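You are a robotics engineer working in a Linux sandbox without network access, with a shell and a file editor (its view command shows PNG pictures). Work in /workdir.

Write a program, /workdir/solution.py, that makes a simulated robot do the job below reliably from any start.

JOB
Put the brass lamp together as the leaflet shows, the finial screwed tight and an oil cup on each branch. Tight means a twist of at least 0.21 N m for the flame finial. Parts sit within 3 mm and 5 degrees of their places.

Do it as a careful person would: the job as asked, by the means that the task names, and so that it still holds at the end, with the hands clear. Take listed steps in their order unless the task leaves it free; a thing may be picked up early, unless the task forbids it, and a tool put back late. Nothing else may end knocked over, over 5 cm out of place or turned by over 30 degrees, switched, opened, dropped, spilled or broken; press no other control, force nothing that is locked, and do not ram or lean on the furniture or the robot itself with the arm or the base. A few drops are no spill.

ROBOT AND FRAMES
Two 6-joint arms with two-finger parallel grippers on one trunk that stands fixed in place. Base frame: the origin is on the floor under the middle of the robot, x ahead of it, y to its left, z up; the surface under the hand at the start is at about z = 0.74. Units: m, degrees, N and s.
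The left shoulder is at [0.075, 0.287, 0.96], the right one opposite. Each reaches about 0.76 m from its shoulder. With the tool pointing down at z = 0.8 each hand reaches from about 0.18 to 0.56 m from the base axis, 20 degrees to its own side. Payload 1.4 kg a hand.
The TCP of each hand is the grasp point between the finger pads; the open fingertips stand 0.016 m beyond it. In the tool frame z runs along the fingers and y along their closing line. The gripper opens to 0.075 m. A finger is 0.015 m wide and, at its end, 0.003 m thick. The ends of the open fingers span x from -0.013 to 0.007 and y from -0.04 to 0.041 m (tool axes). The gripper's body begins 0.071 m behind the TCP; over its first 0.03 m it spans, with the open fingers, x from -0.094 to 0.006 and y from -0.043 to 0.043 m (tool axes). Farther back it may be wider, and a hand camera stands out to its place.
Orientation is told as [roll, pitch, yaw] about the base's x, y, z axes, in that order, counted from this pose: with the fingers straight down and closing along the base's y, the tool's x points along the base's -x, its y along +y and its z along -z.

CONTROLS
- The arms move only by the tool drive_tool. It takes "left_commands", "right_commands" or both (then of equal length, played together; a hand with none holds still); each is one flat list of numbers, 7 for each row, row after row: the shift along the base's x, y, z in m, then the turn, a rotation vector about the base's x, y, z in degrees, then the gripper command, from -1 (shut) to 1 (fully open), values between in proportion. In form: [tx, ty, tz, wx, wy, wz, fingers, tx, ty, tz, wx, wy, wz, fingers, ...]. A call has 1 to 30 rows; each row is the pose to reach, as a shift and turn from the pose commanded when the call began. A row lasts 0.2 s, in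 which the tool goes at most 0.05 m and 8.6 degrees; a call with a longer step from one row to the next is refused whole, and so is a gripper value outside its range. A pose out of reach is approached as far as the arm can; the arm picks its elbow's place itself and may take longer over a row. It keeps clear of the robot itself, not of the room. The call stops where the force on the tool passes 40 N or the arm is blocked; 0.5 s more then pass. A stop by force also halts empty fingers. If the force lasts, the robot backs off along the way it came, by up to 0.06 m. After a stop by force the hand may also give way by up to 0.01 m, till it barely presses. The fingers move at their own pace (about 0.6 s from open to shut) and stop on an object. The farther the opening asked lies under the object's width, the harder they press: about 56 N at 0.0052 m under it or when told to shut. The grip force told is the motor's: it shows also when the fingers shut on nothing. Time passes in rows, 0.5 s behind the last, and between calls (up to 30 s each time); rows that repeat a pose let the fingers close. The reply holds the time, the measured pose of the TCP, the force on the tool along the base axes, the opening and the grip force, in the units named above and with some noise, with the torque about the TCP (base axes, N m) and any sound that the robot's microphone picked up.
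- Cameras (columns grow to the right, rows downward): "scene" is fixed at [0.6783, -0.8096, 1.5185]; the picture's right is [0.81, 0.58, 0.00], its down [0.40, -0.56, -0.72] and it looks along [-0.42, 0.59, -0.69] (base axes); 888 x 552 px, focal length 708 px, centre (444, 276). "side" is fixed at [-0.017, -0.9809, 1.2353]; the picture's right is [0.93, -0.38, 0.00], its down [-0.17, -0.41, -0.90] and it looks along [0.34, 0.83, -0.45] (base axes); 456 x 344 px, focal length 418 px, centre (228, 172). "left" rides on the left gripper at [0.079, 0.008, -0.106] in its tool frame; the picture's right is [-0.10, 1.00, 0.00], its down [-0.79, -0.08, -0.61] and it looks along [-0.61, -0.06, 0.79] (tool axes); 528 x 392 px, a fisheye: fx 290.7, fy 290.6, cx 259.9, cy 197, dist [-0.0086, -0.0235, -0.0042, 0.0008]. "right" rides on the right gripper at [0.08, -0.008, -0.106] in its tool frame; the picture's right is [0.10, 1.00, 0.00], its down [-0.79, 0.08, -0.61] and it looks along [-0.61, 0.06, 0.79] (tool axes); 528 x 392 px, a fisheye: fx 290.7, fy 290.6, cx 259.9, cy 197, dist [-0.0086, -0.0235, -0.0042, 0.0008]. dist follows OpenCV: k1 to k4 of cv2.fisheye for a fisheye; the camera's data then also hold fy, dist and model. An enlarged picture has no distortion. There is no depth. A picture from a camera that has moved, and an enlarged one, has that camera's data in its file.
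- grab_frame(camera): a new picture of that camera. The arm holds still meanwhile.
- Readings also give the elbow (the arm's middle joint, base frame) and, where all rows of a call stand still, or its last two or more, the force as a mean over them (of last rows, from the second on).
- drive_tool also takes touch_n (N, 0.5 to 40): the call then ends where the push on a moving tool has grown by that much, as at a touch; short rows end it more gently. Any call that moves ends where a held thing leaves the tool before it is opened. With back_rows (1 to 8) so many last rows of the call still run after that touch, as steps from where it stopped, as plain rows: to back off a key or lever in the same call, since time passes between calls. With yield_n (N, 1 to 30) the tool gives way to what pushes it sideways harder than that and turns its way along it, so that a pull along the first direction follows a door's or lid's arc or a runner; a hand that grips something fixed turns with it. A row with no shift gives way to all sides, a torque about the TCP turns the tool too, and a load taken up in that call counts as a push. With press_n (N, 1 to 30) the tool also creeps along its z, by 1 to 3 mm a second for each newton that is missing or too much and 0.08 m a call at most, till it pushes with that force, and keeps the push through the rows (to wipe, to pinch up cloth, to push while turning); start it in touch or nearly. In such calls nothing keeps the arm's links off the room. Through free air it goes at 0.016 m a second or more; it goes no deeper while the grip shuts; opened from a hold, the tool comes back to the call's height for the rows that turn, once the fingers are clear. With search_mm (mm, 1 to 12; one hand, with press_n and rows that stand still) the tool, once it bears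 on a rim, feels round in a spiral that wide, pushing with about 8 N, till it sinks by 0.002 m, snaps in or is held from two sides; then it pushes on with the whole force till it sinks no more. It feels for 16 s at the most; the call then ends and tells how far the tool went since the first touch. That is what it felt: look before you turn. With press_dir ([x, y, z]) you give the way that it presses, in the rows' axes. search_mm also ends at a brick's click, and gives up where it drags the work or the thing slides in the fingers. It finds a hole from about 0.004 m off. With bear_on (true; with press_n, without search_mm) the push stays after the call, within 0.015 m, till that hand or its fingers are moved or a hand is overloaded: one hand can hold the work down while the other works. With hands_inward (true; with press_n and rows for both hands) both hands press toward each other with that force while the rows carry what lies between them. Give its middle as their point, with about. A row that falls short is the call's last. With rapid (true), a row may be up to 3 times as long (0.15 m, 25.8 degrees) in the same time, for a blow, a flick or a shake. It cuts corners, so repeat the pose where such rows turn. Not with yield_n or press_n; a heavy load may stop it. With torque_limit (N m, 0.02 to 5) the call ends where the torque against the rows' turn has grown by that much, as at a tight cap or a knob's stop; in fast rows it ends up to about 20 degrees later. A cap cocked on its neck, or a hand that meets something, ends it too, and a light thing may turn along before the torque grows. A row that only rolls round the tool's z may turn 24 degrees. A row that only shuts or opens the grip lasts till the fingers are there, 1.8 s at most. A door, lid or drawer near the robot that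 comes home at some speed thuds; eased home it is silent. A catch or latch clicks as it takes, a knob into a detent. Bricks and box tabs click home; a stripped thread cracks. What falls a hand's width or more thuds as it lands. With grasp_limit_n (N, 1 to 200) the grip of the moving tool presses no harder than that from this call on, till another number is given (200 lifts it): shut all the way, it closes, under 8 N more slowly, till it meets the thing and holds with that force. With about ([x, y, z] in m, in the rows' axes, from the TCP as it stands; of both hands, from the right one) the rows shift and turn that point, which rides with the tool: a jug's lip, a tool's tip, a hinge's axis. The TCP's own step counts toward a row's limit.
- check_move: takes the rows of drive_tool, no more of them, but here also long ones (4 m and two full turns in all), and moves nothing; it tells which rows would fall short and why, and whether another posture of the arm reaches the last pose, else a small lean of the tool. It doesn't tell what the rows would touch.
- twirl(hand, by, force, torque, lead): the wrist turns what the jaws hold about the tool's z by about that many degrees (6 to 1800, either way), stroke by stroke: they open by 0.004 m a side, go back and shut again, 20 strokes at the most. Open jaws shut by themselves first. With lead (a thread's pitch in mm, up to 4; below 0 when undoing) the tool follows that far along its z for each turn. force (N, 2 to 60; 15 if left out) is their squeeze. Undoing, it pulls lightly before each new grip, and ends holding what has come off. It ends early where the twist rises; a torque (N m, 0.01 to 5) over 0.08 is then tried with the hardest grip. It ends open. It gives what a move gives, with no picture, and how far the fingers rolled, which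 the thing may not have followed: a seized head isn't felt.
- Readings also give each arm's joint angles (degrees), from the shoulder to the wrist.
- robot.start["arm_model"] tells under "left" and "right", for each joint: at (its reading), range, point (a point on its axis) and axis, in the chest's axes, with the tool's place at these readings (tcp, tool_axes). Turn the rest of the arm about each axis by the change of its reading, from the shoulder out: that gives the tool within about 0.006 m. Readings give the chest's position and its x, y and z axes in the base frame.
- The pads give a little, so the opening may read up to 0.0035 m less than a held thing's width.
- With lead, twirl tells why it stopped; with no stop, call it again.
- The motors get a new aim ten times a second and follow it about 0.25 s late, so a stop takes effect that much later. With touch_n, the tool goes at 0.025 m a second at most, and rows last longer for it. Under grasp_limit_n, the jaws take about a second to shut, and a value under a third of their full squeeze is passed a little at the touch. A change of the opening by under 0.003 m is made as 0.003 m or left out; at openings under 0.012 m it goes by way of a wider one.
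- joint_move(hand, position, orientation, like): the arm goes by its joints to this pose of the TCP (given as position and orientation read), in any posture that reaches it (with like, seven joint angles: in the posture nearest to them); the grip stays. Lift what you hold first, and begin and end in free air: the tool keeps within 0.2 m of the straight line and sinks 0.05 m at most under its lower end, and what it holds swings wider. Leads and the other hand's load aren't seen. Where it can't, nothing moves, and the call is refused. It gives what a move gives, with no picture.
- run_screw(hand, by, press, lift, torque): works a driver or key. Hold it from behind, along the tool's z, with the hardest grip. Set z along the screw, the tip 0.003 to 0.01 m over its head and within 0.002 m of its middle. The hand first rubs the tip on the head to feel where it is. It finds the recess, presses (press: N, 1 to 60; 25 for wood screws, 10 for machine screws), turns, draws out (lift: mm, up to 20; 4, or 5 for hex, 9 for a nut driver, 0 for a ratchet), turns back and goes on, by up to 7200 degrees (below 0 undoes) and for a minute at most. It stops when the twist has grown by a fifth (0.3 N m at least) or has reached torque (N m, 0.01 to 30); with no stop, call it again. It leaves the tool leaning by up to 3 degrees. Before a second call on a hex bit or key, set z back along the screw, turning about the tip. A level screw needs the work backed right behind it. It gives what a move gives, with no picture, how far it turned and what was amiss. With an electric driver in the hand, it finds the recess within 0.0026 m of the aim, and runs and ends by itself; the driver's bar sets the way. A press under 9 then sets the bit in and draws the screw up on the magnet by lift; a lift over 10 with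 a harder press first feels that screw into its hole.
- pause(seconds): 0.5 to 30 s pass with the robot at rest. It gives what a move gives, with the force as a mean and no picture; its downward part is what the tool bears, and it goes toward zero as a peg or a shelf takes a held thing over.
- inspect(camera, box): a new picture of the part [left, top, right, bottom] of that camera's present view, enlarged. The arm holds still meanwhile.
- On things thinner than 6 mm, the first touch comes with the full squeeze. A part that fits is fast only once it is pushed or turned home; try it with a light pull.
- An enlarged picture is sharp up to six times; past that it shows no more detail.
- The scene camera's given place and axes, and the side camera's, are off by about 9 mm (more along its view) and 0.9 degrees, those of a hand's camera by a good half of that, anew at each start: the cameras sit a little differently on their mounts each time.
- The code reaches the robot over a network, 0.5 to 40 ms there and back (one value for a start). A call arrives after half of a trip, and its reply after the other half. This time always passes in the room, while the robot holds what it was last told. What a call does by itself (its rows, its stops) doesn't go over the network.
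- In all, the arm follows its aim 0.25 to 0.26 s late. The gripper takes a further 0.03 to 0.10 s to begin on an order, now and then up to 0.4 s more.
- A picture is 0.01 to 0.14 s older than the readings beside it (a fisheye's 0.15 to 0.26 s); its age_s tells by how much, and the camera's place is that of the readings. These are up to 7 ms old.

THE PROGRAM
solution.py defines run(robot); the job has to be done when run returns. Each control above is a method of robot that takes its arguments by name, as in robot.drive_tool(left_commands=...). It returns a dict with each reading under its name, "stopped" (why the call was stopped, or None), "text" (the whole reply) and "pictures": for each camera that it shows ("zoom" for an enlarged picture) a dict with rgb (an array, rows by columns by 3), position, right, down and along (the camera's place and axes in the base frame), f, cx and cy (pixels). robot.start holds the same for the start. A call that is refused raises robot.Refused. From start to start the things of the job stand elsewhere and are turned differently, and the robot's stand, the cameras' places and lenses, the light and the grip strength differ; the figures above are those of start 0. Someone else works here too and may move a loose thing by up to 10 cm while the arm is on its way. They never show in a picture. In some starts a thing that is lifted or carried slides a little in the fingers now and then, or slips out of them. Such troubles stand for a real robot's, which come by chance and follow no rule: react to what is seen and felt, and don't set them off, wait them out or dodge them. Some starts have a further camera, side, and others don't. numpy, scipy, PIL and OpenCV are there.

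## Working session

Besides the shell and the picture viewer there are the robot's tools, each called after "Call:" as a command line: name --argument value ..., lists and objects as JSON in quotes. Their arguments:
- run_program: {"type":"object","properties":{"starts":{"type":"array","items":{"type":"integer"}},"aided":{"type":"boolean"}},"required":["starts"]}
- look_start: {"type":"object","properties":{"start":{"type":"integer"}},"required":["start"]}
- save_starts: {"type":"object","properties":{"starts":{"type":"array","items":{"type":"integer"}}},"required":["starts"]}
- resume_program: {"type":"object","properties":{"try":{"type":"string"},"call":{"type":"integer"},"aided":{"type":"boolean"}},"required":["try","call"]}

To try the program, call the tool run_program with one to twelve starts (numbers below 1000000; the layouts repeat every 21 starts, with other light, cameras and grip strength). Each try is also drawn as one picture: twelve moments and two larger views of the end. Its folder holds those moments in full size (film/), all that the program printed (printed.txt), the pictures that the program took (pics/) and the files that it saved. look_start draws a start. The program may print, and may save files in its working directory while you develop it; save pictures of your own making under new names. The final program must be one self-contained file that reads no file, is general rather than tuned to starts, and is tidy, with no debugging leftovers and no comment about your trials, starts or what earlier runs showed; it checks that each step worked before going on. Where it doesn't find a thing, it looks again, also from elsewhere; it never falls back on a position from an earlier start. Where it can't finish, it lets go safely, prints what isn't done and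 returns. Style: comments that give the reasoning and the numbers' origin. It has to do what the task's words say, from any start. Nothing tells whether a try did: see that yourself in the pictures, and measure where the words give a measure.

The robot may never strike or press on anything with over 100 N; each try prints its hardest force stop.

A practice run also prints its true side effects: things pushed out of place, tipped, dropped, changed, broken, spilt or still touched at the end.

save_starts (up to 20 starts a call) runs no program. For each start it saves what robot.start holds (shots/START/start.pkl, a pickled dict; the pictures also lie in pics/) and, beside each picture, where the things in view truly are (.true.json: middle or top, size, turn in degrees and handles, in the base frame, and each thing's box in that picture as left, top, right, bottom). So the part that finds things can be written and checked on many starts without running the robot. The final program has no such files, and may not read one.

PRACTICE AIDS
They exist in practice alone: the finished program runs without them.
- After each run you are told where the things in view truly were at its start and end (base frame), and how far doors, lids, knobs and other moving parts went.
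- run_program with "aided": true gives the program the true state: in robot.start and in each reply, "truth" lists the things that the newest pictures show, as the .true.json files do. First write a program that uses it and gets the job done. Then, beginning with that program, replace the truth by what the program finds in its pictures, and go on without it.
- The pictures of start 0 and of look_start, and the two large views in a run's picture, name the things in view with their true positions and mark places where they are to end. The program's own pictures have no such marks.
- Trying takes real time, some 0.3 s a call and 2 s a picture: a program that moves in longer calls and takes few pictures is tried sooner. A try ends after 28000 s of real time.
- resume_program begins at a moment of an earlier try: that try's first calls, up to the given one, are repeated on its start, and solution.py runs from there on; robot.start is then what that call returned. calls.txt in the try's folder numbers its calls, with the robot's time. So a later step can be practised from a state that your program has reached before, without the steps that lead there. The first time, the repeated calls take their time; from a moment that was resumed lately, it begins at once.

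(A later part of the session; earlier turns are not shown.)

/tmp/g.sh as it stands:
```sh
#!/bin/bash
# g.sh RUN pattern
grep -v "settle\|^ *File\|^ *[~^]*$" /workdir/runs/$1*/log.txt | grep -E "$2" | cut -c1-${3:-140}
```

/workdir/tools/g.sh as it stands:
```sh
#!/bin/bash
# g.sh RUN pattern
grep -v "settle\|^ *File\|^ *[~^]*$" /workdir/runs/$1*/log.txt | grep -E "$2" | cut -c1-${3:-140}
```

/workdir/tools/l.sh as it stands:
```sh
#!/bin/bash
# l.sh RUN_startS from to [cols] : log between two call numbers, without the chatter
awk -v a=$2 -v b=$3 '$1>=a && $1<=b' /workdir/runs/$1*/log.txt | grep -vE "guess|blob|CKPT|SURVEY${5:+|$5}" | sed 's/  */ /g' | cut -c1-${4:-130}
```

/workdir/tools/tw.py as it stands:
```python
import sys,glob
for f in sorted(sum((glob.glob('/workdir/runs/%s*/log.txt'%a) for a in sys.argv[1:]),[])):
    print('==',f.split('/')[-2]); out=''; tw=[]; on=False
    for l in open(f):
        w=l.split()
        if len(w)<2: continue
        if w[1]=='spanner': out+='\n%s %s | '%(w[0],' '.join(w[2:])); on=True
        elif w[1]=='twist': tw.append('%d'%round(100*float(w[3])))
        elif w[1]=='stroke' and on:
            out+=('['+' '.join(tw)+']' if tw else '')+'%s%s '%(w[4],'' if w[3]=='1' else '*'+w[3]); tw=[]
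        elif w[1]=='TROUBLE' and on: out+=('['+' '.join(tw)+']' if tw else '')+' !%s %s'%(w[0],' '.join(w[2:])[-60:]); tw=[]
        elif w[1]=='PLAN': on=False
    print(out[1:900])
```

```bash
cd /workdir; cp -r src v/src_036; python3 tools/tw.py 036; for s in 106 107 108 110 111 112 113 115 116 117 118 124; do echo "== $s"; tools/g.sh 036_start$s "TROUBLE|passed|FAILED|MISSING|NO PAIR|LAMP MOVED|astray|SHORT|SOUND|STOP" 130; done
```

```text
== 036_start106
747 left 50 [ 29.3 -0.7 -30.7 -60.7 -90.7] | 7.36 6.8 6.53 6.05 5.57 5.28 4.82 4.33 4.24 3.62 3.04 2.73 2.32 1.81 1.56 [-2 2 3 1 0 2 2 4 2 3 4 2 -2 -1 0 5 2 2 0 -1 -4 1 0 -6]1.42 [1 5 0 5 4 4 8 2 6 3 4 3 2 1 4 5 2 4 4 4 3 3 -1 -2]0.98 [-4 -5 0 -3 1 1 -2 5 -3 -2 -4 2 -2 -2 -4]0.89 [0 -3 2 2 2 5 1 12 6 11 22 17 19 39 25 34 41 83]0.26 
== 036_start107
907 left 40 [ 31.9 1.9 -28.1 -58.1 -88.1] | 7.53 7.11 6.64 6.27 5.9 5.44 5.06 4.63 4.18 3.75 3.32 2.93 2.53 2.12 1.64 1.27 [2 -4 -4 -2 -2 -3 -4 0 -5 1 0 0 -4 0 1 1 -1 -1 -1 1 0 -2 0 5]0.91 [-2 -1 5 -1 0 2 2 3 -4 0 2 0 0 1 -1 -1 -1 3 -1 3 2 6 0 -4]0.46 [0 4 5 5 11 19 6 12 10 2 10 6 12]0.34 [13 31 28 35 49]0.22 
== 036_start108
814 left 50 [ 14. -17.2 -48.5 -79.7 -111. ] | 7.38 7.01 6.58 6.12 5.72 5.33 4.86 4.47 4.07 3.65 3.21 2.86 2.39 2.01 1.54 [-4 -4 3 5 3 1 1 5 -1 1 5 0 -4 3 6 -1 -4 -2 -6 -2 -4 -1 0 -3 -2]1.17 [-4 -4 -2 3 -2 0 -1 -3 -3 3 -3]1.27 [-3 0 3 1 3 3 -1 1 5 3 3 -3 3 -1 1 3 3 0 5 3 -1 7 0 -3 -3]0.75 [1 -1 0 1 0 -2 -3 8 6 17 5 3 6 27]0.68 [15 -3 -8 -3 7 11 12 12 12 17 18 18 15 18 20 23 24 18 18 21 24 21 25 23 18]0.7 [-10 32 54 44]0.42 
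== 036_start110
1041 left 60 [ 33.2 1.9 -29.3 -60.6 -91.8] | 7.51 7.0 6.48 6.14 5.75 5.38 5.01 4.41 4.0 3.76 3.14 2.8 2.32 1.84 1.45 [-4 -2 0 -4 -4 -1 1 -7 -7 -2 -3 -6 -8]1.16 [1 0 -1 3 0 3 3 -1 1 -2 5 7 5 3 3 7 -3 1 -2 6 -4 -2 -2 5 -2]0.92 [-3 -1 1 -4 -3 3 0 -6 -2 6 -1]0.97 [8 5 3 1 7 3 0 0 5 1 3 0 3 1 -3 1 -2 6 5 3 3 0 3 0 7]0.7 [12 8 18 12 21 12 8 -2 -11 -2 17 32 26 12 8]0.47 [24 18 30 45 43]0.25 
== 036_start111
816 right 30 [ 86.2 54.9 23.7 -7.6 -38.8] | 8.21 7.75 7.46 7.07 6.71 6.28 5.98 5.69 5.2 5.03 4.57 3.95 3.47 3.05 2.84 2.25 2.09 1.71 1.34 [35 36 31 31]1.07 
== 036_start112
785 left 40 [ 32. 0.7 -30.5 -61.8 -93. ] | 7.53 7.06 6.74 6.21 5.77 5.42 4.95 4.55 4.04 3.83 3.27 3.01 2.53 2.05 1.75 1.24 [1 0 -2 2 -1 -3 4 -1 -4 -2 5 -4 0]1.34 [-4 -5 -2 0 -3 -3 2 -1 0 0 0 0 1 -6 0 -2 -2 0 -1 -2 1 3 -3 0 6]0.7 [-2 1 -4 1 -2 -3 -3 3 -2 3 -6 3]0.64 [-1 16 1 8 15 13 18 20 31 34 45]0.53 
== 036_start113
854 right 50 [ 92.9 61.6 30.4 -0.9 -32.1] | 7.5 7.2 6.69 6.3 5.91 5.46 5.06 4.63 4.09 3.78 3.4 2.98 2.58 2.25 1.83 1.45 [3 -1 1 -4 -2 -3 1 6 0 2 0 3 3 3 5 6 -1 1 -2 3 -5 1 1 -3 -3]1.12 [2 2 -2 1 0 -1 -1 -4 0 2]0.94 [3 -2 2 0 8 8 6 0 7 1 1 7 1 5 10 6 7 11 4 12 7 10 13 14 14]0.71 [5 -1 -5 31 16 16 16 15 21 19 17 19 21]0.7 [28 16 47 61]0.98 
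== 036_start115
855 right 40 [ 95. 63.7 32.5 1.2 -30. ] | 7.28 6.81 6.4 6.05 5.51 5.06 4.67 4.2 3.8 3.32 2.96 2.55 2.15 1.73 1.31 [-3 0 -4 0 -7 -3 -1 1 -1 -2 -6 -1 -5 -1 -3 -3 -6 -1 -3 -6 -1 -1 -2]1.31 [4 -3 0 -3 -3 -5 1 4 -7 -6 -3 -5 -6 -1 0 -1 -5 -3 5 1 0 -2 -3 -2 -4]0.6 [4 -3 -4 7 -2 4 1 -6 1 -6 -4]0.7 [-3 5 1 1 7 7 7 5 7 14 10 11 18 23 29 32 39 43]0.66 
== 036_start116
933 left 40 [ 25.9 -4.1 -34.1 -64.1 -94.1] | 7.65 7.32 6.87 6.33 5.96 5.56 5.05 4.76 4.16 3.7 3.4 2.96 2.53 2.12 1.91 1.41 [2 -2 -3 -4 5 -1 -1 -1 -6 3 8 -2 -3 -2]1.36 [2 2 3 1 5 0 3 6 4 3 3 5 6 1 4 3 4 1 5 2 0 -3 5 -1]0.82 [0 -2 -2 -1 6 -2 -2 4 2 0 -1 -1 5 3]0.79 [9 16 13 22 23 33 34 44]0.62 
== 036_start117
813 left 40 [ 23.1 -8.2 -39.4 -70.7 -101.9] | 7.54 7.11 6.77 6.2 5.85 5.53 5.18 4.7 4.21 3.74 3.28 2.88 2.48 2.08 1.74 1.26 [-3 2 1 -1 -1 -1 1 0 2 -2 2 -2 0 -4]1.27 [1 -1 0 -2 0 6 -2 -1 4 -2 -2 -1 0 3 2 -2 0 -1 0 -3 -2 3 -2 3 -6]0.69 [3 0 5 -2 11 8 6 -1 5 2 11 4 14]0.56 [10 17 15 14 24 24 37 50]0.24 
== 036_start118
809 right 40 [ 96.2 64.9 33.7 2.4 -28.8] | 7.51 6.97 6.69 6.23 5.71 5.36 5.02 4.56 4.2 3.86 3.42 3.11 2.87 2.48 1.94 1.75 1.32 [4 3 -2 -1 2 -1 -3 -2 1]1.16 [-2 1 -3 1 3 5 2 2 1 2 4 4 -1 4 8 6 7 8 11 13 17 21 19 31 26]0.89 [36 12 12 -6 23 29 23 25 20 23 18 19 17 24 28]0.85 [46 50 84]0.78 
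== 036_start124
815 right 40 [ 61.8 31.8 1.8 -28.2 -58.2] | 7.34 6.88 6.63 6.18 6.12 5.39 4.94 4.45 3.93 3.59 3.18 3.15 2.83 2.43 2.05 1.68 1.17 [-2 -1 -2 -4 1 -6 -1 2 1 -2 -1 -4 3 -5 -2 -6 2 4 0 -9 -1 -7 -4 -8]0.8 [-3 5 1 -3 3 6 4 5 8 9 12 18 21 31 34 31 34 71]0.55 
== 106
  96 TROUBLE the cup is not where it was
== 107
 170 MISSING bowl scene [55.1 41.  75.3]
 170 MISSING cup scene [ 62.  -25.6  75.4]
 481 SHORT left hand would fall short: row 1, 2, 3, 4, 5 (row 1: the arm would meet the other arm; short by 0.004 m and 0.0 degree
 481 ENTERING FAILED True [-0.4 -0.9 10.2  0.9 -9.8 -3.4]
 485 TROUBLE the left arm would fall short
 649 MISSING finial scene [63.8 14.1 74.8]
== 108
1237 MISSING cup scene [ 36.  -51.7  75.4]
1318 TROUBLE the right arm was stopped: stopped in row 7 (right hand): the held thing left the tool; the commanded pose is now the
1483 TROUBLE the cup is not where it was
1530 TROUBLE the cup is not where it was
1575 TROUBLE the cup is not where it was
1622 TROUBLE the cup is not where it was
1670 TROUBLE the cup is not where it was
1714 TROUBLE a pose is out of the right arm's reach
1727 TROUBLE the cup is not where it was
1773 TROUBLE the cup is not where it was
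1820 TROUBLE the cup is not where it was
1867 TROUBLE the cup is not where it was
== 110
 149 TROUBLE the left arm was stopped: stopped in row 1 (left hand): the force on the tool passed its limit at 40 N (the readings 
 584 TROUBLE the branch is not on its seat
 916 TROUBLE the left arm was stopped: stopped in row 8 (left hand): the held thing left the tool; the commanded pose is now the m
1453 ENTERING FAILED False [ -83.2  -21.5   17.2  -35.3   94.  -289.7]
1453 TROUBLE the left arm was stopped: stopped in row 5 (left hand): the held thing left the tool; the commanded pose is now the m
1500 TROUBLE the cup is not where it was
== 111
== 112
 457 TROUBLE the left arm was stopped: stopped in row 8 (left hand): the held thing left the tool; the commanded pose is now the m
== 113
 785 astray left [ 15.8 -16.2  30.3 -61.3 -72.6  -4.2] [-1.7  1.   3.9] [ 34.8  45.6  89.1  43.2 108.6 -94.4]
 786 astray left [ 15.9 -16.3  30.3 -62.4 -73.9  -5.1] [-2.   0.   4.2] [ 34.8  45.5  89.2  43.  108.6 -94.5]
 787 TROUBLE the left arm is held up
 806 trouble passed over: no free way for the right arm
== 115
== 116
 148 TROUBLE the left arm was stopped: stopped in row 5 (left hand): the held thing left the tool; the commanded pose is now the m
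 185 TROUBLE the left arm was stopped: stopped in row 6 (left hand): the held thing left the tool; the commanded pose is now the m
 606 MISSING cup scene [ 40.2 -20.7  75.4]
 753 ENTERING FAILED False [ 149.2  297.2  -32.5 -107.2 -148.6  964.6]
 753 TROUBLE the left arm was stopped: stopped in row 5 (left hand): the held thing left the tool; the commanded pose is now the m
1408 TROUBLE the right arm was stopped: stopped in row 6 (right hand): the held thing left the tool; the commanded pose is now the
1461 astray right [ 12.9  -1.2  27.5  11.5 -61.5  -6.6] [-1.2 -0.4  3.2] [  2.   77.2  56.1 -12.8  83.3  84.5]
1462 astray right [ 13.   -1.2  27.5  11.5 -61.5  -6.6] [-2.1 -0.3  3.8] [  2.   77.2  56.1 -12.8  83.3  84.5]
1463 TROUBLE the right arm is held up
1594 TROUBLE the left arm was stopped: stopped in row 6 (left hand): the held thing left the tool; the commanded pose is now the m
== 117
 239 TROUBLE the right arm was stopped: stopped in row 5 (right hand): the held thing left the tool; the commanded pose is now the
== 118
 744 astray left [ 12.6 -14.8  24.6 -56.1 -62.1  -8. ] [-1.1  0.1  2.2] [ 39.1  44.5  88.4  44.6 100.1 -78. ]
 745 astray left [ 12.7 -14.9  24.5 -56.1 -62.1  -8.2] [-0.9  0.8  3.4] [ 39.1  44.5  88.3  44.6 100.1 -78. ]
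 746 TROUBLE the left arm is held up
== 124
  84 ENTERING FAILED False [  80.3  118.8   89.8  -17.9  -46.6 -618.1]
  84 TROUBLE the right arm was stopped: stopped in row 4 (right hand): the held thing left the tool; the commanded pose is now the
1259 TROUBLE the right arm was stopped: stopped in row 8 (right hand): the held thing left the tool; the commanded pose is now the
```

View /workdir/runs/036_start110/film.png

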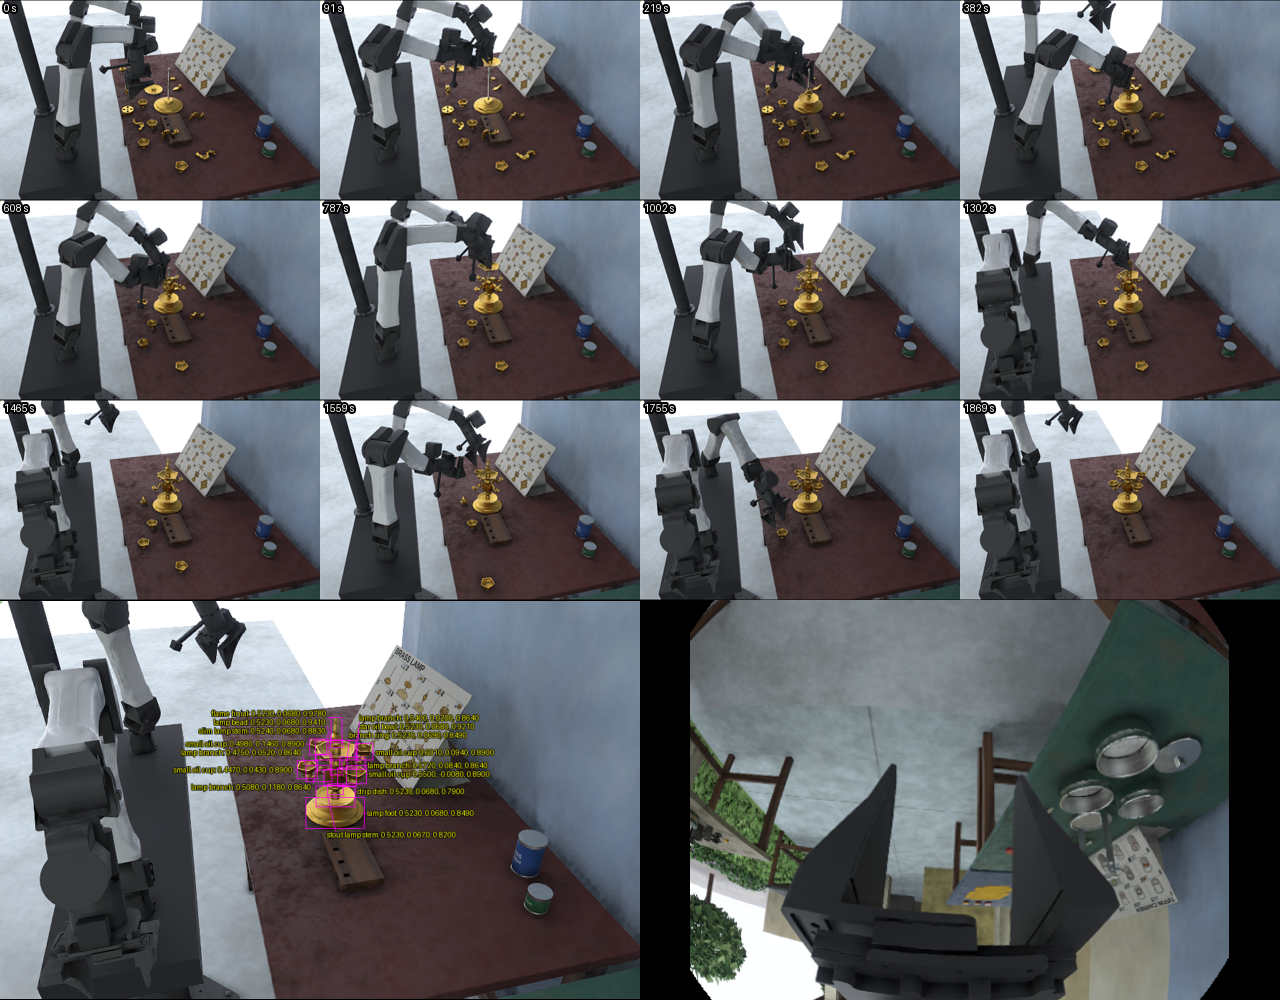

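```bash
cd /workdir; cat src/turns.py
```

```text
from moves import *


# --- Turning things round the rod ----------------------------------------------------------------------------

def wrapped(degrees, period=360):
    return (degrees + period / 2) % period - period / 2


def stretch(good):
    """First and last place of the longest unbroken run of true values."""
    ends = np.flatnonzero(np.diff(np.r_[0, good, 0])).reshape(-1, 2)
    return ends[np.argmax(ends[:, 1] - ends[:, 0])] - [0, 1] if len(ends) else (0, 0)


LEAD = 4.5      # degrees that the hand goes round before it meets the branch: 5 mm at that radius


def nudges(sign):
    """Tool poses, in a branch's axes, with the tips of the shut fingers 5 mm beside its lowest bend."""
    R = np.array([tilted(azimuth, tilt) @ turn(UP, roll) for azimuth in range(0, 360, 20)
                  for tilt in (8, 22, 35, 46, 55) for roll in (-80, -40, 0, 40, 80)])
    T, tree = pose(R, [0.047, -0.035 * sign, 0.0] - R @ [0, 0, 0.016]), cKDTree(SHAPE['branch'].skin())
    for _ in range(4):
        centres, radii = hand_balls(T, 0.0)
        T = shifted(T, np.outer((tree.query(centres, distance_upper_bound=0.04)[0] - radii).min(1) - 0.005, [0, sign, 0]))
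    return T[np.abs(apply(T, [0, 0, 0.012])[:, 1] + 0.015 * sign) < 0.011]


def best_stroke(bench, ring, left):
    """The best way to push a branch round by that many degrees, or by some of them: arm, branch, pose, degrees."""
    branches, G = bench.fitted('branch'), nudges(np.sign(left))
    steps = np.linspace(0, left + LEAD * np.sign(left), int(abs(left) / 8) + 3)
    orbit = np.array([about(ring.T[:3, 3], R) for R in turn(UP, steps)])
    T = orbit @ (np.array([branch.T for branch in branches])[:, None] @ G)[:, :, None]
    best = np.inf, None
    for arm in bench.arms:
        first = strain(arm, standoff(T[:, :, 0], 0.04)) / 2 + [branch.failed(arm, G) for branch in branches]
        worst = np.maximum.accumulate(strain(arm, T), -1) * 1.5
        # The branches go round with the hand, so they matter only at the start.
        usable, later = np.isfinite(first + worst[..., 1]), Space(bench, arm, branches, other=False)
        q = arm.reach(np.array([T[usable, 0], standoff(T[usable, 0], 0.015)]))[0]
        first[usable] += crowding(Space(bench, arm, other=False).clearance(q, 0.0).min(0), 0.003)
        bound = np.where(np.abs(steps) < 2 * LEAD, np.inf, first[..., None] + worst + np.abs(steps - steps[-1]) / 20)

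        def surcharge(i, j, k):
            way = T[i[:, None], j[:, None], (k[:, None] * np.linspace(0, 1, 5)).astype(int)]
            return crowding(later.clearance(arm.reach(way)[0], 0.0).min(1), 0.005)

        cost, place = cheapest(bound, surcharge, best[0])
        if place:
            best = cost, (arm, branches[place[0]], G[place[1]], steps[place[2]])
    if not best[1]:
        raise Trouble('no branch can be reached to turn the ring')
    return best[1]


def turn_ring(bench, degrees):
    """Turn the ring, which is loose on the rod till the finial is tight, by pushing a branch round."""
    ring = bench.fitted('ring')[0]
    goal = heading(ring.T[:3, 0]) + degrees
    for _ in range(5):
        left = wrapped(goal - heading(ring.T[:3, 0]))
        if abs(left) < 8:
            return
        arm, branch, G, by = best_stroke(bench, ring, left)
        log('FORK', left, by, arm.side, G[:3, 2], heading(branch.T[:3, 0]))  # DEV
        branch.failures.append((arm, G))
        park(bench, bench.other(arm))
        arm.grip(0.0)
        travel(bench, arm, standoff(branch.T @ G, 0.04))
        compare(bench, whole(ring, branch), [arm.side])
        arm.settle(branch.T @ G, 0.002, 2)
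        steps = np.r_[np.linspace(0, by, int(abs(by) / 6) + 2)[1:], by - LEAD * np.sign(by)]
        arm.follow([about(ring.T[:3, 3], R) @ branch.T @ G for R in turn(UP, steps)], 0.006)
        branch.failures.pop()
        ring.frame.local = ring.frame.local @ pose(turn(UP, steps[-1]))
        ring.frame.loosen(resting(0.0003, 4))
        for other in bench.fitted('branch'):
            other.frame.loosen(doubt(0.0003, 1.5))
        withdraw(bench, arm)
        if compare(bench, whole(ring, *bench.fitted('branch')), [arm.side, 'scene']).max() < 1:
            raise Trouble('the ring is not to be seen after turning')
        log('   ring', wrapped(goal - heading(ring.T[:3, 0])))  # DEV


class Spanner:
    """The hand as a spanner for the finial.

    The rod's top is mostly too high and too far for the hand to stand over it and twirl, so the hand leans,
    takes the finial by its round base and swings round the rod, stroke by stroke."""
    OPEN, PAD, PINCH = 0.044, np.array([0, 0, 0.0095]), 0.009     # the fingertips stay clear of the bead
    PITCH = 0.00125     # m a turn: an M8 thread
    # N m, as a mean of three readings that each scatter by 0.04; the task asks for 0.21. A weak grip begins
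    # to slide at about the lower figure, and at twice the higher one the whole lamp would turn.
    FIRM, TIGHT = 0.29, 0.36

    def __init__(self, bench):
        self.bench, choices = bench, []
        self.foot, self.bead, self.finial = (bench.fitted(kind)[0] for kind in ('foot', 'bead', 'finial'))
        for arm in bench.arms:
            azimuths = heading(self.foot.T[:3, 3] - SHOULDER[arm.side]) + np.arange(90, -91, -5.0)
            space = Space(bench, arm, [self.finial, self.bead], other=False)
            for self.tilt in (30, 40, 50, 60, 70):
                T = self.hand(azimuths, LEVELS['finial'] + 0.004)
                cost = strain(arm, T)
                good = cost < 0.8
                good[good] = space.clearance(arm.reach(T[good])[0], self.OPEN) > 0.008
                first, last = stretch(good)
                spare = max(last - first - 24, 0) // 2
                arc, middle = slice(first + spare, last - spare + 1), T[(first + last) // 2]
                cost = 1.5 * cost[arc].mean() + self.tilt / 300 - len(azimuths[arc]) / 12 + self.foot.failed(arm, middle[None])[0]
                choices += [(cost, self.tilt, azimuths[arc], arm, middle)] * (len(azimuths[arc]) > 7)
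        if not choices:
            raise Trouble('there is no room to turn the finial')
        _, self.tilt, arc, self.arm, middle = min(choices, key=lambda choice: choice[0])
        self.foot.failures.append((self.arm, middle))
        self.stations, self.errors = np.linspace(arc[0], arc[-1], 5), np.zeros((5, 6))
        self.azimuth = self.door = arc[0]
        log('spanner', self.arm.side, self.tilt, self.stations)  # DEV

    def hand(self, azimuth, height=None):
        R, height = tilted(azimuth, self.tilt), height or self.finial.frame.local[2, 3]
        return pose(R, apply(self.foot.T, [0, 0, height + self.PINCH]) - R @ self.PAD)

    def gap(self):
        return self.finial.T[2, 3] - self.bead.T[2, 3] - (LEVELS['finial'] - LEVELS['bead'])

    def look(self):
        return compare(self.bench, whole(self.bead, self.finial), [self.arm.side])[0, 1] == 1

    def rehearse(self):
        """Go once round the arc with open fingers, and note at each station how the arm's reading errs."""
        bench, arm = self.bench, self.arm
        park(bench, bench.other(arm))
        arm.grip(self.OPEN)
        poses = self.hand(self.stations)
        ways = [Space(bench, arm).way_out(T, self.OPEN) for T in poses]
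        door = np.argmax([min(room, 0.005) + 0.1 * norm(difference(end, poses[k])[:3]) + 0.0001 * k for k, (end, room) in enumerate(ways)])
        at = self.door = self.stations[door]
        outer = ways[door][0]
        travel(bench, arm, outer)
        self.look()
        arm.follow([nudged(self.hand(at), 0.35 * difference(outer, self.hand(at)))])
        if not self.look() and not witnessed(bench, self.finial, self.bead):
            self.finial.fitted, self.finial.lost = False, True
            raise Trouble('the finial is not on the rod')
        if norm(difference(arm.T, self.hand(at))[:3]) > 0.06:
            raise Trouble('the hand does not see the finial')
        for k in range(4, -1, -1):
            arm.follow(self.hand(np.linspace(at, self.stations[k], int(abs(at - self.stations[k]) / 8) + 2)))
            at = self.stations[k]
            self.look()
            self.errors[k] = difference(arm.read, arm.T)

    def swing(self, end, free):
        azimuths = np.linspace(self.azimuth, end, int(abs(end - self.azimuth) / 6) + 2)[1:]
        errors = np.array([np.interp(-azimuths, -self.stations, e) for e in self.errors.T]).T
        self.arm.steer(inverse(self.arm.side, np.array([*map(nudged, self.hand(azimuths), errors)]))[0], free)
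        self.azimuth = end

    def follow_up(self, turned):
        """See how far the finial has gone with a stroke: all the way, or less where the fingers slid."""
        start, frame = self.finial.T, self.finial.frame
        self.foot.frame.loosen(resting(0.0005, 0))
        for share in (1, 0.75, 0.5, 0.25, 0):
            T = pose(turn(UP, -share * turned + heading(start[:3, 0])), start[:3, 3] - UP * self.PITCH * share * turned / 360)
            frame.put(T, doubt([0.0003, 0.0003, 0.0005], [0.5, 0.5, 12]), self.foot.frame)
            if self.look():
                log('   stroke', turned, share, self.gap() * 1000, heading(self.finial.T[:3, 0]))  # DEV
                return True
        frame.put(start, doubt([0.0003, 0.0003, 0.001], [0.5, 0.5, 45]), self.foot.frame)
        return False

    def tighten(self, idle):
        """One stroke in short steps with the hardest grip. True if it ends with the finial tight."""
        arm, twists = self.arm, [0.0, 0.0]
        for end in np.arange(self.azimuth - 5, self.stations[-1] - 1, -5):
            self.swing(end, False)
            twists.append(arm.twist - idle)
            log('      twist', end, twists[-1], arm.force)  # DEV
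            means = np.convolve(twists, np.ones(3) / 3, 'valid')
            if means[-1] > self.TIGHT or means[-1] < means.max() > self.FIRM:
                return True
            arm.working = max(means[-1], 0)
        return False

    def run(self):
        """Run the finial down in a light grip that would slide if it bound, and tighten it in short steps."""
        arm, first, last, idle, unseen = self.arm, self.stations[0], self.stations[-1], [0.0], 0
        self.rehearse()
        for _ in range(4500 // int(first - last)):
            start, near = first, self.gap() < 0.0016 or idle[-1] > np.median(idle) + 0.15
            if near:
                # The flame is wider than the base: begin where the fingers shut beside it, not on its edges.
                starts = np.arange(first, last + 20, -5)
                start = starts[np.argmax(np.abs(wrapped(starts - heading(self.finial.T[:3, 0]), 180)) < 40)]
                self.swing(start, True)
            DEV.width = 0.026  # DEV
            arm.grip(0.0, 200 if near else 12)
            if arm.width < 0.015:
                raise Trouble('the fingers missed the finial')
            tight = near and self.tighten(np.clip(np.median(idle), 0, 0.15))
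            if not near:
                self.swing(last, False)
                idle.append(arm.twist)
            turned = start - self.azimuth
            self.bench.tight = tight and self.gap() < 0.003
            arm.relax()
            arm.grip(self.OPEN)
            self.swing(self.door if tight else first, True)
            unseen = 0 if self.follow_up(turned) else unseen + 1
            if tight:
                withdraw(self.bench, arm)
                if not self.bench.tight:
                    raise Trouble('the finial binds before it is down')
                return
            if unseen > 1:
                raise Trouble('the finial is not to be seen between the fingers')
        raise Trouble('the finial does not get tight')
```

```bash
cd /workdir; tools/l.sh 036_start111 975 1075 170 "fit#" | tail -60
```

```text
 979 stroke 125.0 1 2.84 98.78
 988 stroke 125.0 1 2.25 -15.57
 997 stroke 125.0 1 2.09 -136.46
1006 stroke 125.0 1 1.71 98.1
1015 stroke 125.0 1 1.34 -16.9
1020 twist 16.2 0.35 [ 0.2 -2.9 -1.4]
1022 twist 11.2 0.36 [-0.1 -2.5 0.5]
1024 twist 6.2 0.31 [-0.3 -2.1 -1.9]
1026 twist 1.2 0.31 [-0.2 -1.8 -0.6]
1032 stroke 20.0 1 1.07 -40.22
1035 PLAN cup 0.23 ('left', np.int64(4), np.int64(64)) 0
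1045 settle [ 2. -2. -0.2 3.2 1.9 -5.6] [-1.6 -0.3 1.2 0.7 -1.9 -1. ]
1048 settle [ 1.9 -1.4 1. -4.5 0.3 1.7] [-2.5 0.3 0.8 0.1 -0.8 0.5]
1049 settle [ 1.1 -1.5 0.5 -2.6 1.2 4.3] [-3. 1. 0.5 0.7 -0.4 2.5]
1050 settle [-0.6 1.9 0. 0.4 -1. -0.6] [-2.8 0.2 0.5 0.8 -0.3 2. ]
1051 settle [-0.5 0.8 1.1 -2. 0.1 -0. ] [-2.6 -0.2 0.2 0.5 -0. 2.5]
1051 before close [ 0.5 -0.8 -1.1 2. -0.1 0. ]
1052 closed 42.4 46.6
1055 in hand 42.4 [-1.3 -0.4 -1.7 2.9 -2.2 -3.1]
1057 face right 60 20 0.27
1063 off [-0.9 0.5 28.1 0.1 -0.1 0.3] sd [ 3.2 5.1 2.7 6.8 4.4 17.5]
1065 settle [-0.4 1.1 -3.6 8.9 7.7 -2.3] [-0.8 -2. 1. 3.3 -3.9 -0.6]
1067 settle [-0.3 -0.6 -1.4 2.5 1.4 -2.9] [-0.7 -1.8 1.6 2.7 -5. -2. ]
1068 settle [-0.3 -0.2 -1. 0.1 2.3 2.9] [-0.5 -1.7 2.1 3.4 -6.2 -1. ]
1070 settle [-0.1 -0.4 0.9 -2.7 -4.4 1.2] [-0.5 -1.6 1.7 3.8 -4.1 -0.6]
1072 off [ 0.2 0.9 10.5 0.3 0.6 -1.5] sd [ 2.8 3.8 2.2 6. 3.8 13.9]
1074 sink 3.5 0.0 [ 0. 0.1 4.1 -0.2 0.1 0. ] [ 1.4 -0.1 0.2]
```

```bash
cd /workdir; tools/l.sh 036_start108 1305 1535 150 "settle|astray" | cut -c1-150 | head -150
```

```text
1305 fit#370 right cup q 0.97 sur 0 share 1.00 [ 0.1 0.1 -0.3] 
1308 fit#371 right cup q 0.98 sur 0 share 1.00 [ 0.2 0.2 -0.1] 
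1315 before close [-0.2 0.9 -1.1 3.9 1. -0.4]
1316 closed 44.9 46.6
1318 TROUBLE the right arm was stopped: stopped in row 7 (right hand): the held thing left the tool; the commanded pose is now the measured one
1328 fit#372 scene foot q 0.94 sur 0 share 0.57 [-0.1 0. 0. ] 
1329 fit#373 scene bowl q 0.73 sur 1 share 0.89 [ 0.8 0.4 -0. ] 
1329 fit#374 scene bowl+ q 0.86 sur 2 share 0.90 [0.8 0.3 0.7] 
1330 fit#375 scene dish q 0.97 sur 0 share 0.69 [-0.1 -0.1 -0.2] 
1331 fit#376 scene ring q 0.97 sur 0 share 0.29 [-0. -0. -0.2] 
1331 fit#377 scene branch q 0.96 sur 0 share 0.81 [0.1 0.1 0. ] 
1331 fit#378 scene branch q 0.85 sur 2 share 0.85 [ 0.3 -0.1 -0.3] 
1331 fit#379 scene branch q 0.93 sur 0 share 0.34 [-0. -0.1 0.2] 
1333 fit#380 scene foot q 0.99 sur 1 share 0.57 [-0.1 0.1 -0.1] 
1334 fit#381 scene bowl q 0.85 sur 1 share 0.90 [0.4 0.4 0.5] 
1335 fit#382 scene dish q 0.96 sur 0 share 0.73 [-0. -0.1 -0.2] 
1336 fit#383 scene branch q 0.95 sur 0 share 0.81 [-0.1 0.1 0. ] 
1338 fit#384 scene cup! q 0.84 sur 5 share 1.00 [-0.7 0.2 0.1] 
1338 FOUND cup scene at [ 36.9 -53. 75.2] 102
1338 face right 12 35 0.22
1341 fit#385 right foot q 0.90 sur 1 share 0.46 [ 0.4 -0.6 -0.6] 
1342 fit#386 right bowl q 0.80 sur 4 share 0.70 [ 1. 0.2 -0.5] 
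1343 fit#387 right dish q 0.92 sur 2 share 0.62 [ 0.1 -0.1 -0.1] 
1344 fit#388 right branch q 0.97 sur 1 share 0.57 [ 0.1 -0.3 0.4] 
1353 fit#389 right foot q 1.00 sur 1 share 0.44 [0.3 0.6 0.4] 
1354 fit#390 right bowl q 0.94 sur 12 share 0.85 [-3.2 -0.7 1. ] 
1355 fit#391 right dish q 0.91 sur 1 share 0.49 [ 0.2 0.2 -0.4] 
1357 fit#392 right branch q 1.00 sur 0 share 0.45 [-0. -0.1 -0.3] 
1361 fit#393 scene foot q 0.96 sur 0 share 0.56 [-0. 0. -0.2] 
1362 fit#394 scene bowl q 0.87 sur 3 share 0.89 [1.1 0.8 0.4] 
1363 fit#395 scene dish q 0.96 sur 1 share 0.71 [-0. -0.2 0. ] 
1364 fit#396 scene branch q 0.97 sur 0 share 0.81 [-0.1 0.1 -0. ] 
1366 fit#397 scene cup! q 0.82 sur 5 share 1.00 [-0.6 0.2 0.1] 
1366 FOUND cup scene at [ 36.9 -53. 75.2] 103
1366 PLAN cup 0.37 ('left', np.int64(626), np.int64(45)) 0
1374 fit#398 left cup q 0.97 sur 4 share 1.00 [ 0.3 -1.6 2.2] 
1377 fit#399 left cup q 0.98 sur 3 share 1.00 [ 0.3 0.6 -1. ] 
1379 before close [ 0.4 -0.4 0.1 0.7 -4. 2.8]
1380 closed 45.6 46.6
1383 fit#400 left cup q 0.93 sur 4 share 0.94 [-1.9 0.3 0.1] 
1383 in hand 45.6 [ 2.2 -1.5 -1.6 -0.5 1.1 -0.4]
1385 face right 12 20 0.27
1388 fit#401 left cup q 0.88 sur 0 share 0.94 [-0. 0.1 0. ] 
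1388 fit#402 left branch q 0.86 sur 0 share 0.98 [-0.4 -0.4 -0.5] 
1389 fit#403 right cup q 1.00 sur 2 share 0.53 [ 0.2 -2.2 -0. ] 
1389 fit#404 right branch q 0.99 sur 0 share 0.81 [-0.5 0.3 0.1] 
1389 off [ 0.3 2.1 30. -0.7 -0.3 -0.1] sd [ 5.6 2.6 2.5 4. 5.5 11.7]
1392 fit#405 left cup q 0.86 sur 0 share 0.94 [-0.1 0.1 0.1] 
1392 fit#406 left branch q 0.91 sur 1 share 0.56 [ 0.4 -0.1 0.1] 
1393 fit#407 right cup q 0.98 sur 1 share 0.50 [-0.1 -0.4 -0.1] 
1393 fit#408 right branch q 0.97 sur 0 share 0.78 [-0.2 0. 0.1] 
1393 off [-0.3 0. 12.8 -0.5 -0. -0.2] sd [4.5 2.1 2.2 3.5 5.4 9.1]
1395 sink 5.84 0.0 [ 1.8 0.8 7.1 -0.1 -0.2 0.2] [ 0.2 0.1 -0.4]
1397 sink 0.07 0.0 [ 0.8 -0.3 -0.2 -0.1 -0.2 0.1] [-0.8 0.3 0.3]
1399 sink -6.0 1.5 [ 0.4 -1.1 -0.3 -0.3 -0.2 0. ] [-0.7 1.3 1.5]
1406 fit#409 left branch q 0.86 sur 0 share 0.25 [-0.5 -0. -0.1] 
1406 fit#410 left cup q 0.90 sur 1 share 1.00 [ 0.5 -0.2 -0.4] 
1407 fit#411 right branch q 0.98 sur 0 share 0.67 [ 0. -0.2 -0.1] 
1407 fit#412 right cup q 0.92 sur 1 share 1.00 [ 0.2 -0.2 0.1] 
1407 witnessed cup [0 1 1]
1407 seated cup [-0.1 -0.3 -0.2] 0.22
1408 PLAN cup 0.45 ('right', np.int64(587), np.int64(44)) 0
1414 fit#413 right cup q 1.00 sur 2 share 1.00 [-1.3 -0.9 0. ] 
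1417 fit#414 right cup q 1.00 sur 0 share 1.00 [ 0.2 0.1 -0.1] 
1419 before close [-0.5 -0.2 -0.1 -0.9 -1.6 -3.6]
1420 closed 42.2 46.6
1423 fit#415 right cup q 0.89 sur 8 share 0.77 [ 0.8 0.2 -2.5] 
1423 in hand 42.2 [-1.4 -1. 2. 0.6 -0.9 5.9]
1427 face left -12 20 0.27
1430 fit#416 right cup q 0.91 sur 0 share 0.76 [-0. -0.2 -0.3] 
1430 fit#417 right branch q 0.99 sur 5 share 0.21 [-2.8 0.1 -0.2] 
1431 fit#418 left cup q 0.96 sur 4 share 0.47 [0.9 2.1 2.7] 
1431 fit#419 left branch q 0.91 sur 17 share 0.80 [-0.7 -0.4 -1.6] 
1431 off [ 1.5 1.3 35.7 -2. 0. 0.8] sd [8.1 3.1 3.3 5.3 8.3 5.6]
1434 fit#420 right cup q 0.91 sur 0 share 0.76 [ 0.1 -0. -0.2] 
1434 fit#421 right branch q 0.92 sur 1 share 0.27 [ 0.6 -0.1 -0. ] 
1435 fit#422 left cup q 0.88 sur 1 share 0.51 [ 0.4 -0.1 0.4] 
1435 fit#423 left branch q 0.86 sur 1 share 0.77 [-0.1 0.1 -0. ] 
1435 off [-0.9 -1.1 13. -0.4 -0.2 -0.2] sd [5.7 2.2 2.8 4.3 7.3 4.9]
1442 fit#424 right cup q 0.92 sur 0 share 0.76 [ 0. -0. -0.1] 
1442 fit#425 right branch q 0.86 sur 0 share 0.27 [ 0.1 -0.1 -0. ] 
1443 fit#426 left cup q 0.88 sur 0 share 0.52 [0.2 0. 0. ] 
1443 fit#427 left branch q 0.87 sur 0 share 0.77 [0. 0. 0.2] 
1443 off [ 0.9 -0.5 12.7 -0.2 -0.1 0.1] sd [5.6 2.2 2.7 4.1 6.9 4.7]
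1445 sink 5.69 0.0 [ 1.5 -0.1 9.5 -0.1 -0.3 0.1] [-0.3 0.1 1. ]
1446 sink 2.48 0.0 [ 2.6 0.9 9.3 0.2 -0.5 -0.1] [ 0.5 -0.2 2.5]
1448 sink 2.48 2.0 [ 3.5 2.2 9.3 0.9 -0.8 -0.2] [ 1.1 -1.6 2.9]
1450 sink 2.48 3.5 [ 4.2 2.7 9.5 1.3 -0.7 0. ] [ 0.5 -0.8 2.3]
1452 sink 2.48 3.5 [ 5.6 3.7 9.3 1.3 -0.9 -0.1] [ 2. -0.3 2.2]
1454 lift 10.17 6.83 [ 0.7 0.3 -1.1]
1456 lift 10.99 -4.15 [-0.5 0. -1.1]
1457 fit#428 right cup q 0.95 sur 6 share 0.75 [ 3.6 -0.3 -0.9] 
1457 fit#429 right branch q 0.88 sur 0 share 0.28 [-0.8 0.2 -0. ] 
1458 fit#430 left cup q 0.77 sur 10 share 0.48 [0.9 0.1 0.6] 
1458 fit#431 left branch q 0.98 sur 4 share 0.79 [-2. -0.1 0.2] 
1458 off [ 9.3 4.4 30.2 1.2 -3.4 1.2] sd [ 8.2 3.1 3.7 6.1 10.7 6.6]
1462 fit#432 right cup q 0.96 sur 1 share 0.75 [ 0.3 0. -0.2] 
1462 fit#433 right branch q 0.86 sur 0 share 0.28 [ 0.2 -0. 0. ] 
1463 fit#434 left cup q 0.86 sur 5 share 0.49 [-0. -0.4 0.9] 
1463 fit#435 left branch q 0.92 sur 0 share 0.77 [-0.5 0.1 0.2] 
1463 off [ 0.3 -0.2 13.2 0.3 0.6 0.2] sd [6.2 2.4 3. 4.7 8.1 5.3]
1465 sink 6.25 0.0 [ 0.5 -1.3 6.4 -0. 0.1 0. ] [ 0.5 0.2 -0.9]
1467 sink -0.0 0.0 [ 0.1 -0.1 0.8 0. -0.3 -0. ] [-1.1 -1.1 0.1]
1469 sink -6.0 1.5 [ 1.3 0.6 -0.7 0.2 -0.2 0.1] [0.4 0.3 2.2]
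1474 fit#436 scene cup q 1.00 sur 7 share 0.70 [-1.9 0.5 2. ] 
1475 fit#437 left branch q 0.95 sur 1 share 0.67 [-0.1 0.3 0.3] 
1475 fit#438 left cup q 0.96 sur 5 share 1.00 [ 0.3 0.1 -1.4] 
1476 fit#439 right branch q 0.96 sur 0 share 0.25 [0.3 0.2 0.1] 
1476 fit#440 right cup q 0.97 sur 6 share 1.00 [0.2 0.6 2.5] 
1476 witnessed cup [1 1 1]
1476 seated cup [-0.2 -0.6 0.1] 1.7
1477 PLAN cup 3.49 ('right', np.int64(1370), np.int64(17)) 0
1477 RELAY cup 3.49 0.41 4.93 ('right', np.float64(0.45421486855007476))
1483 fit#441 right cup q 0.57 sur 5 share 1.00 [0.8 4.8 2.8] REJECTED
1483 fit#442 right cup+ q 0.59 sur 4 share 1.00 [0.5 4.8 2.1] REJECTED
1483 fit#443 right cup+ q 0.59 sur 2 share 1.00 [1.4 6.3 0.9] REJECTED
1483 TROUBLE the cup is not where it was
1490 fit#444 scene foot q 0.87 sur 1 share 0.52 [ 0. 0.2 -0.1] 
1491 fit#445 scene bowl q 0.90 sur 3 share 0.89 [1.6 1.1 0.7] 
1492 fit#446 scene dish q 0.93 sur 0 share 0.56 [-0.1 -0.2 -0.1] 
1493 fit#447 scene ring q 0.96 sur 0 share 0.25 [-0.1 0.1 -0.2] 
1493 fit#448 scene branch q 0.95 sur 0 share 0.81 [-0. 0. -0.] 
1493 fit#449 scene branch q 0.81 sur 0 share 0.25 [ 0.1 -0. -0.1] 
1493 fit#450 scene branch q 0.88 sur 0 share 0.34 [ 0.1 -0.1 0.1] 
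1495 fit#451 scene foot q 0.95 sur 0 share 0.53 [ 0. 0. -0.1] 
1496 fit#452 scene bowl q 0.89 sur 1 share 0.90 [0.3 0.6 0.5] 
1497 fit#453 scene dish q 0.94 sur 0 share 0.55 [-0. -0.1 -0. ] 
1498 fit#454 scene branch q 0.94 sur 0 share 0.81 [-0. 0.1 0. ] 
1500 fit#455 scene cup! q 0.83 sur 2 share 1.00 [ 0.7 2.2 -0.5] 
1500 FOUND cup scene at [ 36.9 -53. 75.2] 162
1500 face right 12 35 0.22
1503 fit#456 right foot q 0.87 sur 1 share 0.52 [-0.1 -0.7 -1.4] 
1504 fit#457 right bowl q 0.79 sur 3 share 0.71 [ 0.6 -0.6 0.1] 
1505 fit#458 right dish q 0.92 sur 1 share 0.64 [0. 0. 0.2] 
1506 fit#459 right branch q 0.97 sur 1 share 0.42 [ 0.2 -0.3 0.4] 
1514 fit#460 right foot q 0.98 sur 2 share 0.42 [ 1.3 -2. 0.4] 
1515 fit#461 right bowl q 0.83 sur 2 share 0.84 [ 0.5 0.2 -0.8] 
1516 fit#462 right dish q 0.56 sur 0 share 0.49 [-0. -0. -0.2] REJECTED
1516 fit#463 right dish+ q 0.90 sur 1 share 0.48 [-1.3 0.5 -0.5] 
1518 fit#464 right branch q 0.98 sur 1 share 0.36 [-0.2 0.3 0.1] 
1521 fit#465 scene foot q 0.95 sur 1 share 0.52 [ 0.4 -0.3 0.1] 
1522 fit#466 scene bowl q 0.93 sur 1 share 0.90 [-0.1 0.4 0.6] 
1523 fit#467 scene dish q 0.93 sur 0 share 0.55 [-0. -0.1 -0.1] 
1524 fit#468 scene branch q 0.95 sur 0 share 0.81 [-0. 0. -0.1] 
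1526 fit#469 scene cup! q 0.81 sur 5 share 1.00 [-0.6 0.2 0.1] 
1526 FOUND cup scene at [ 36.9 -53. 75.2] 105
1526 PLAN cup 3.7 ('right', np.int64(1370), np.int64(17)) 0
1526 RELAY cup 3.7 0.45 6.19 ('right', np.float64(0.5067417705422523))
1530 fit#470 right cup q 0.56 sur 6 share 1.00 [1.4 5.6 3.6] REJECTED
1530 fit#471 right cup+ q 0.55 sur 5 share 1.00 [1.5 5.6 3. ] REJECTED
```

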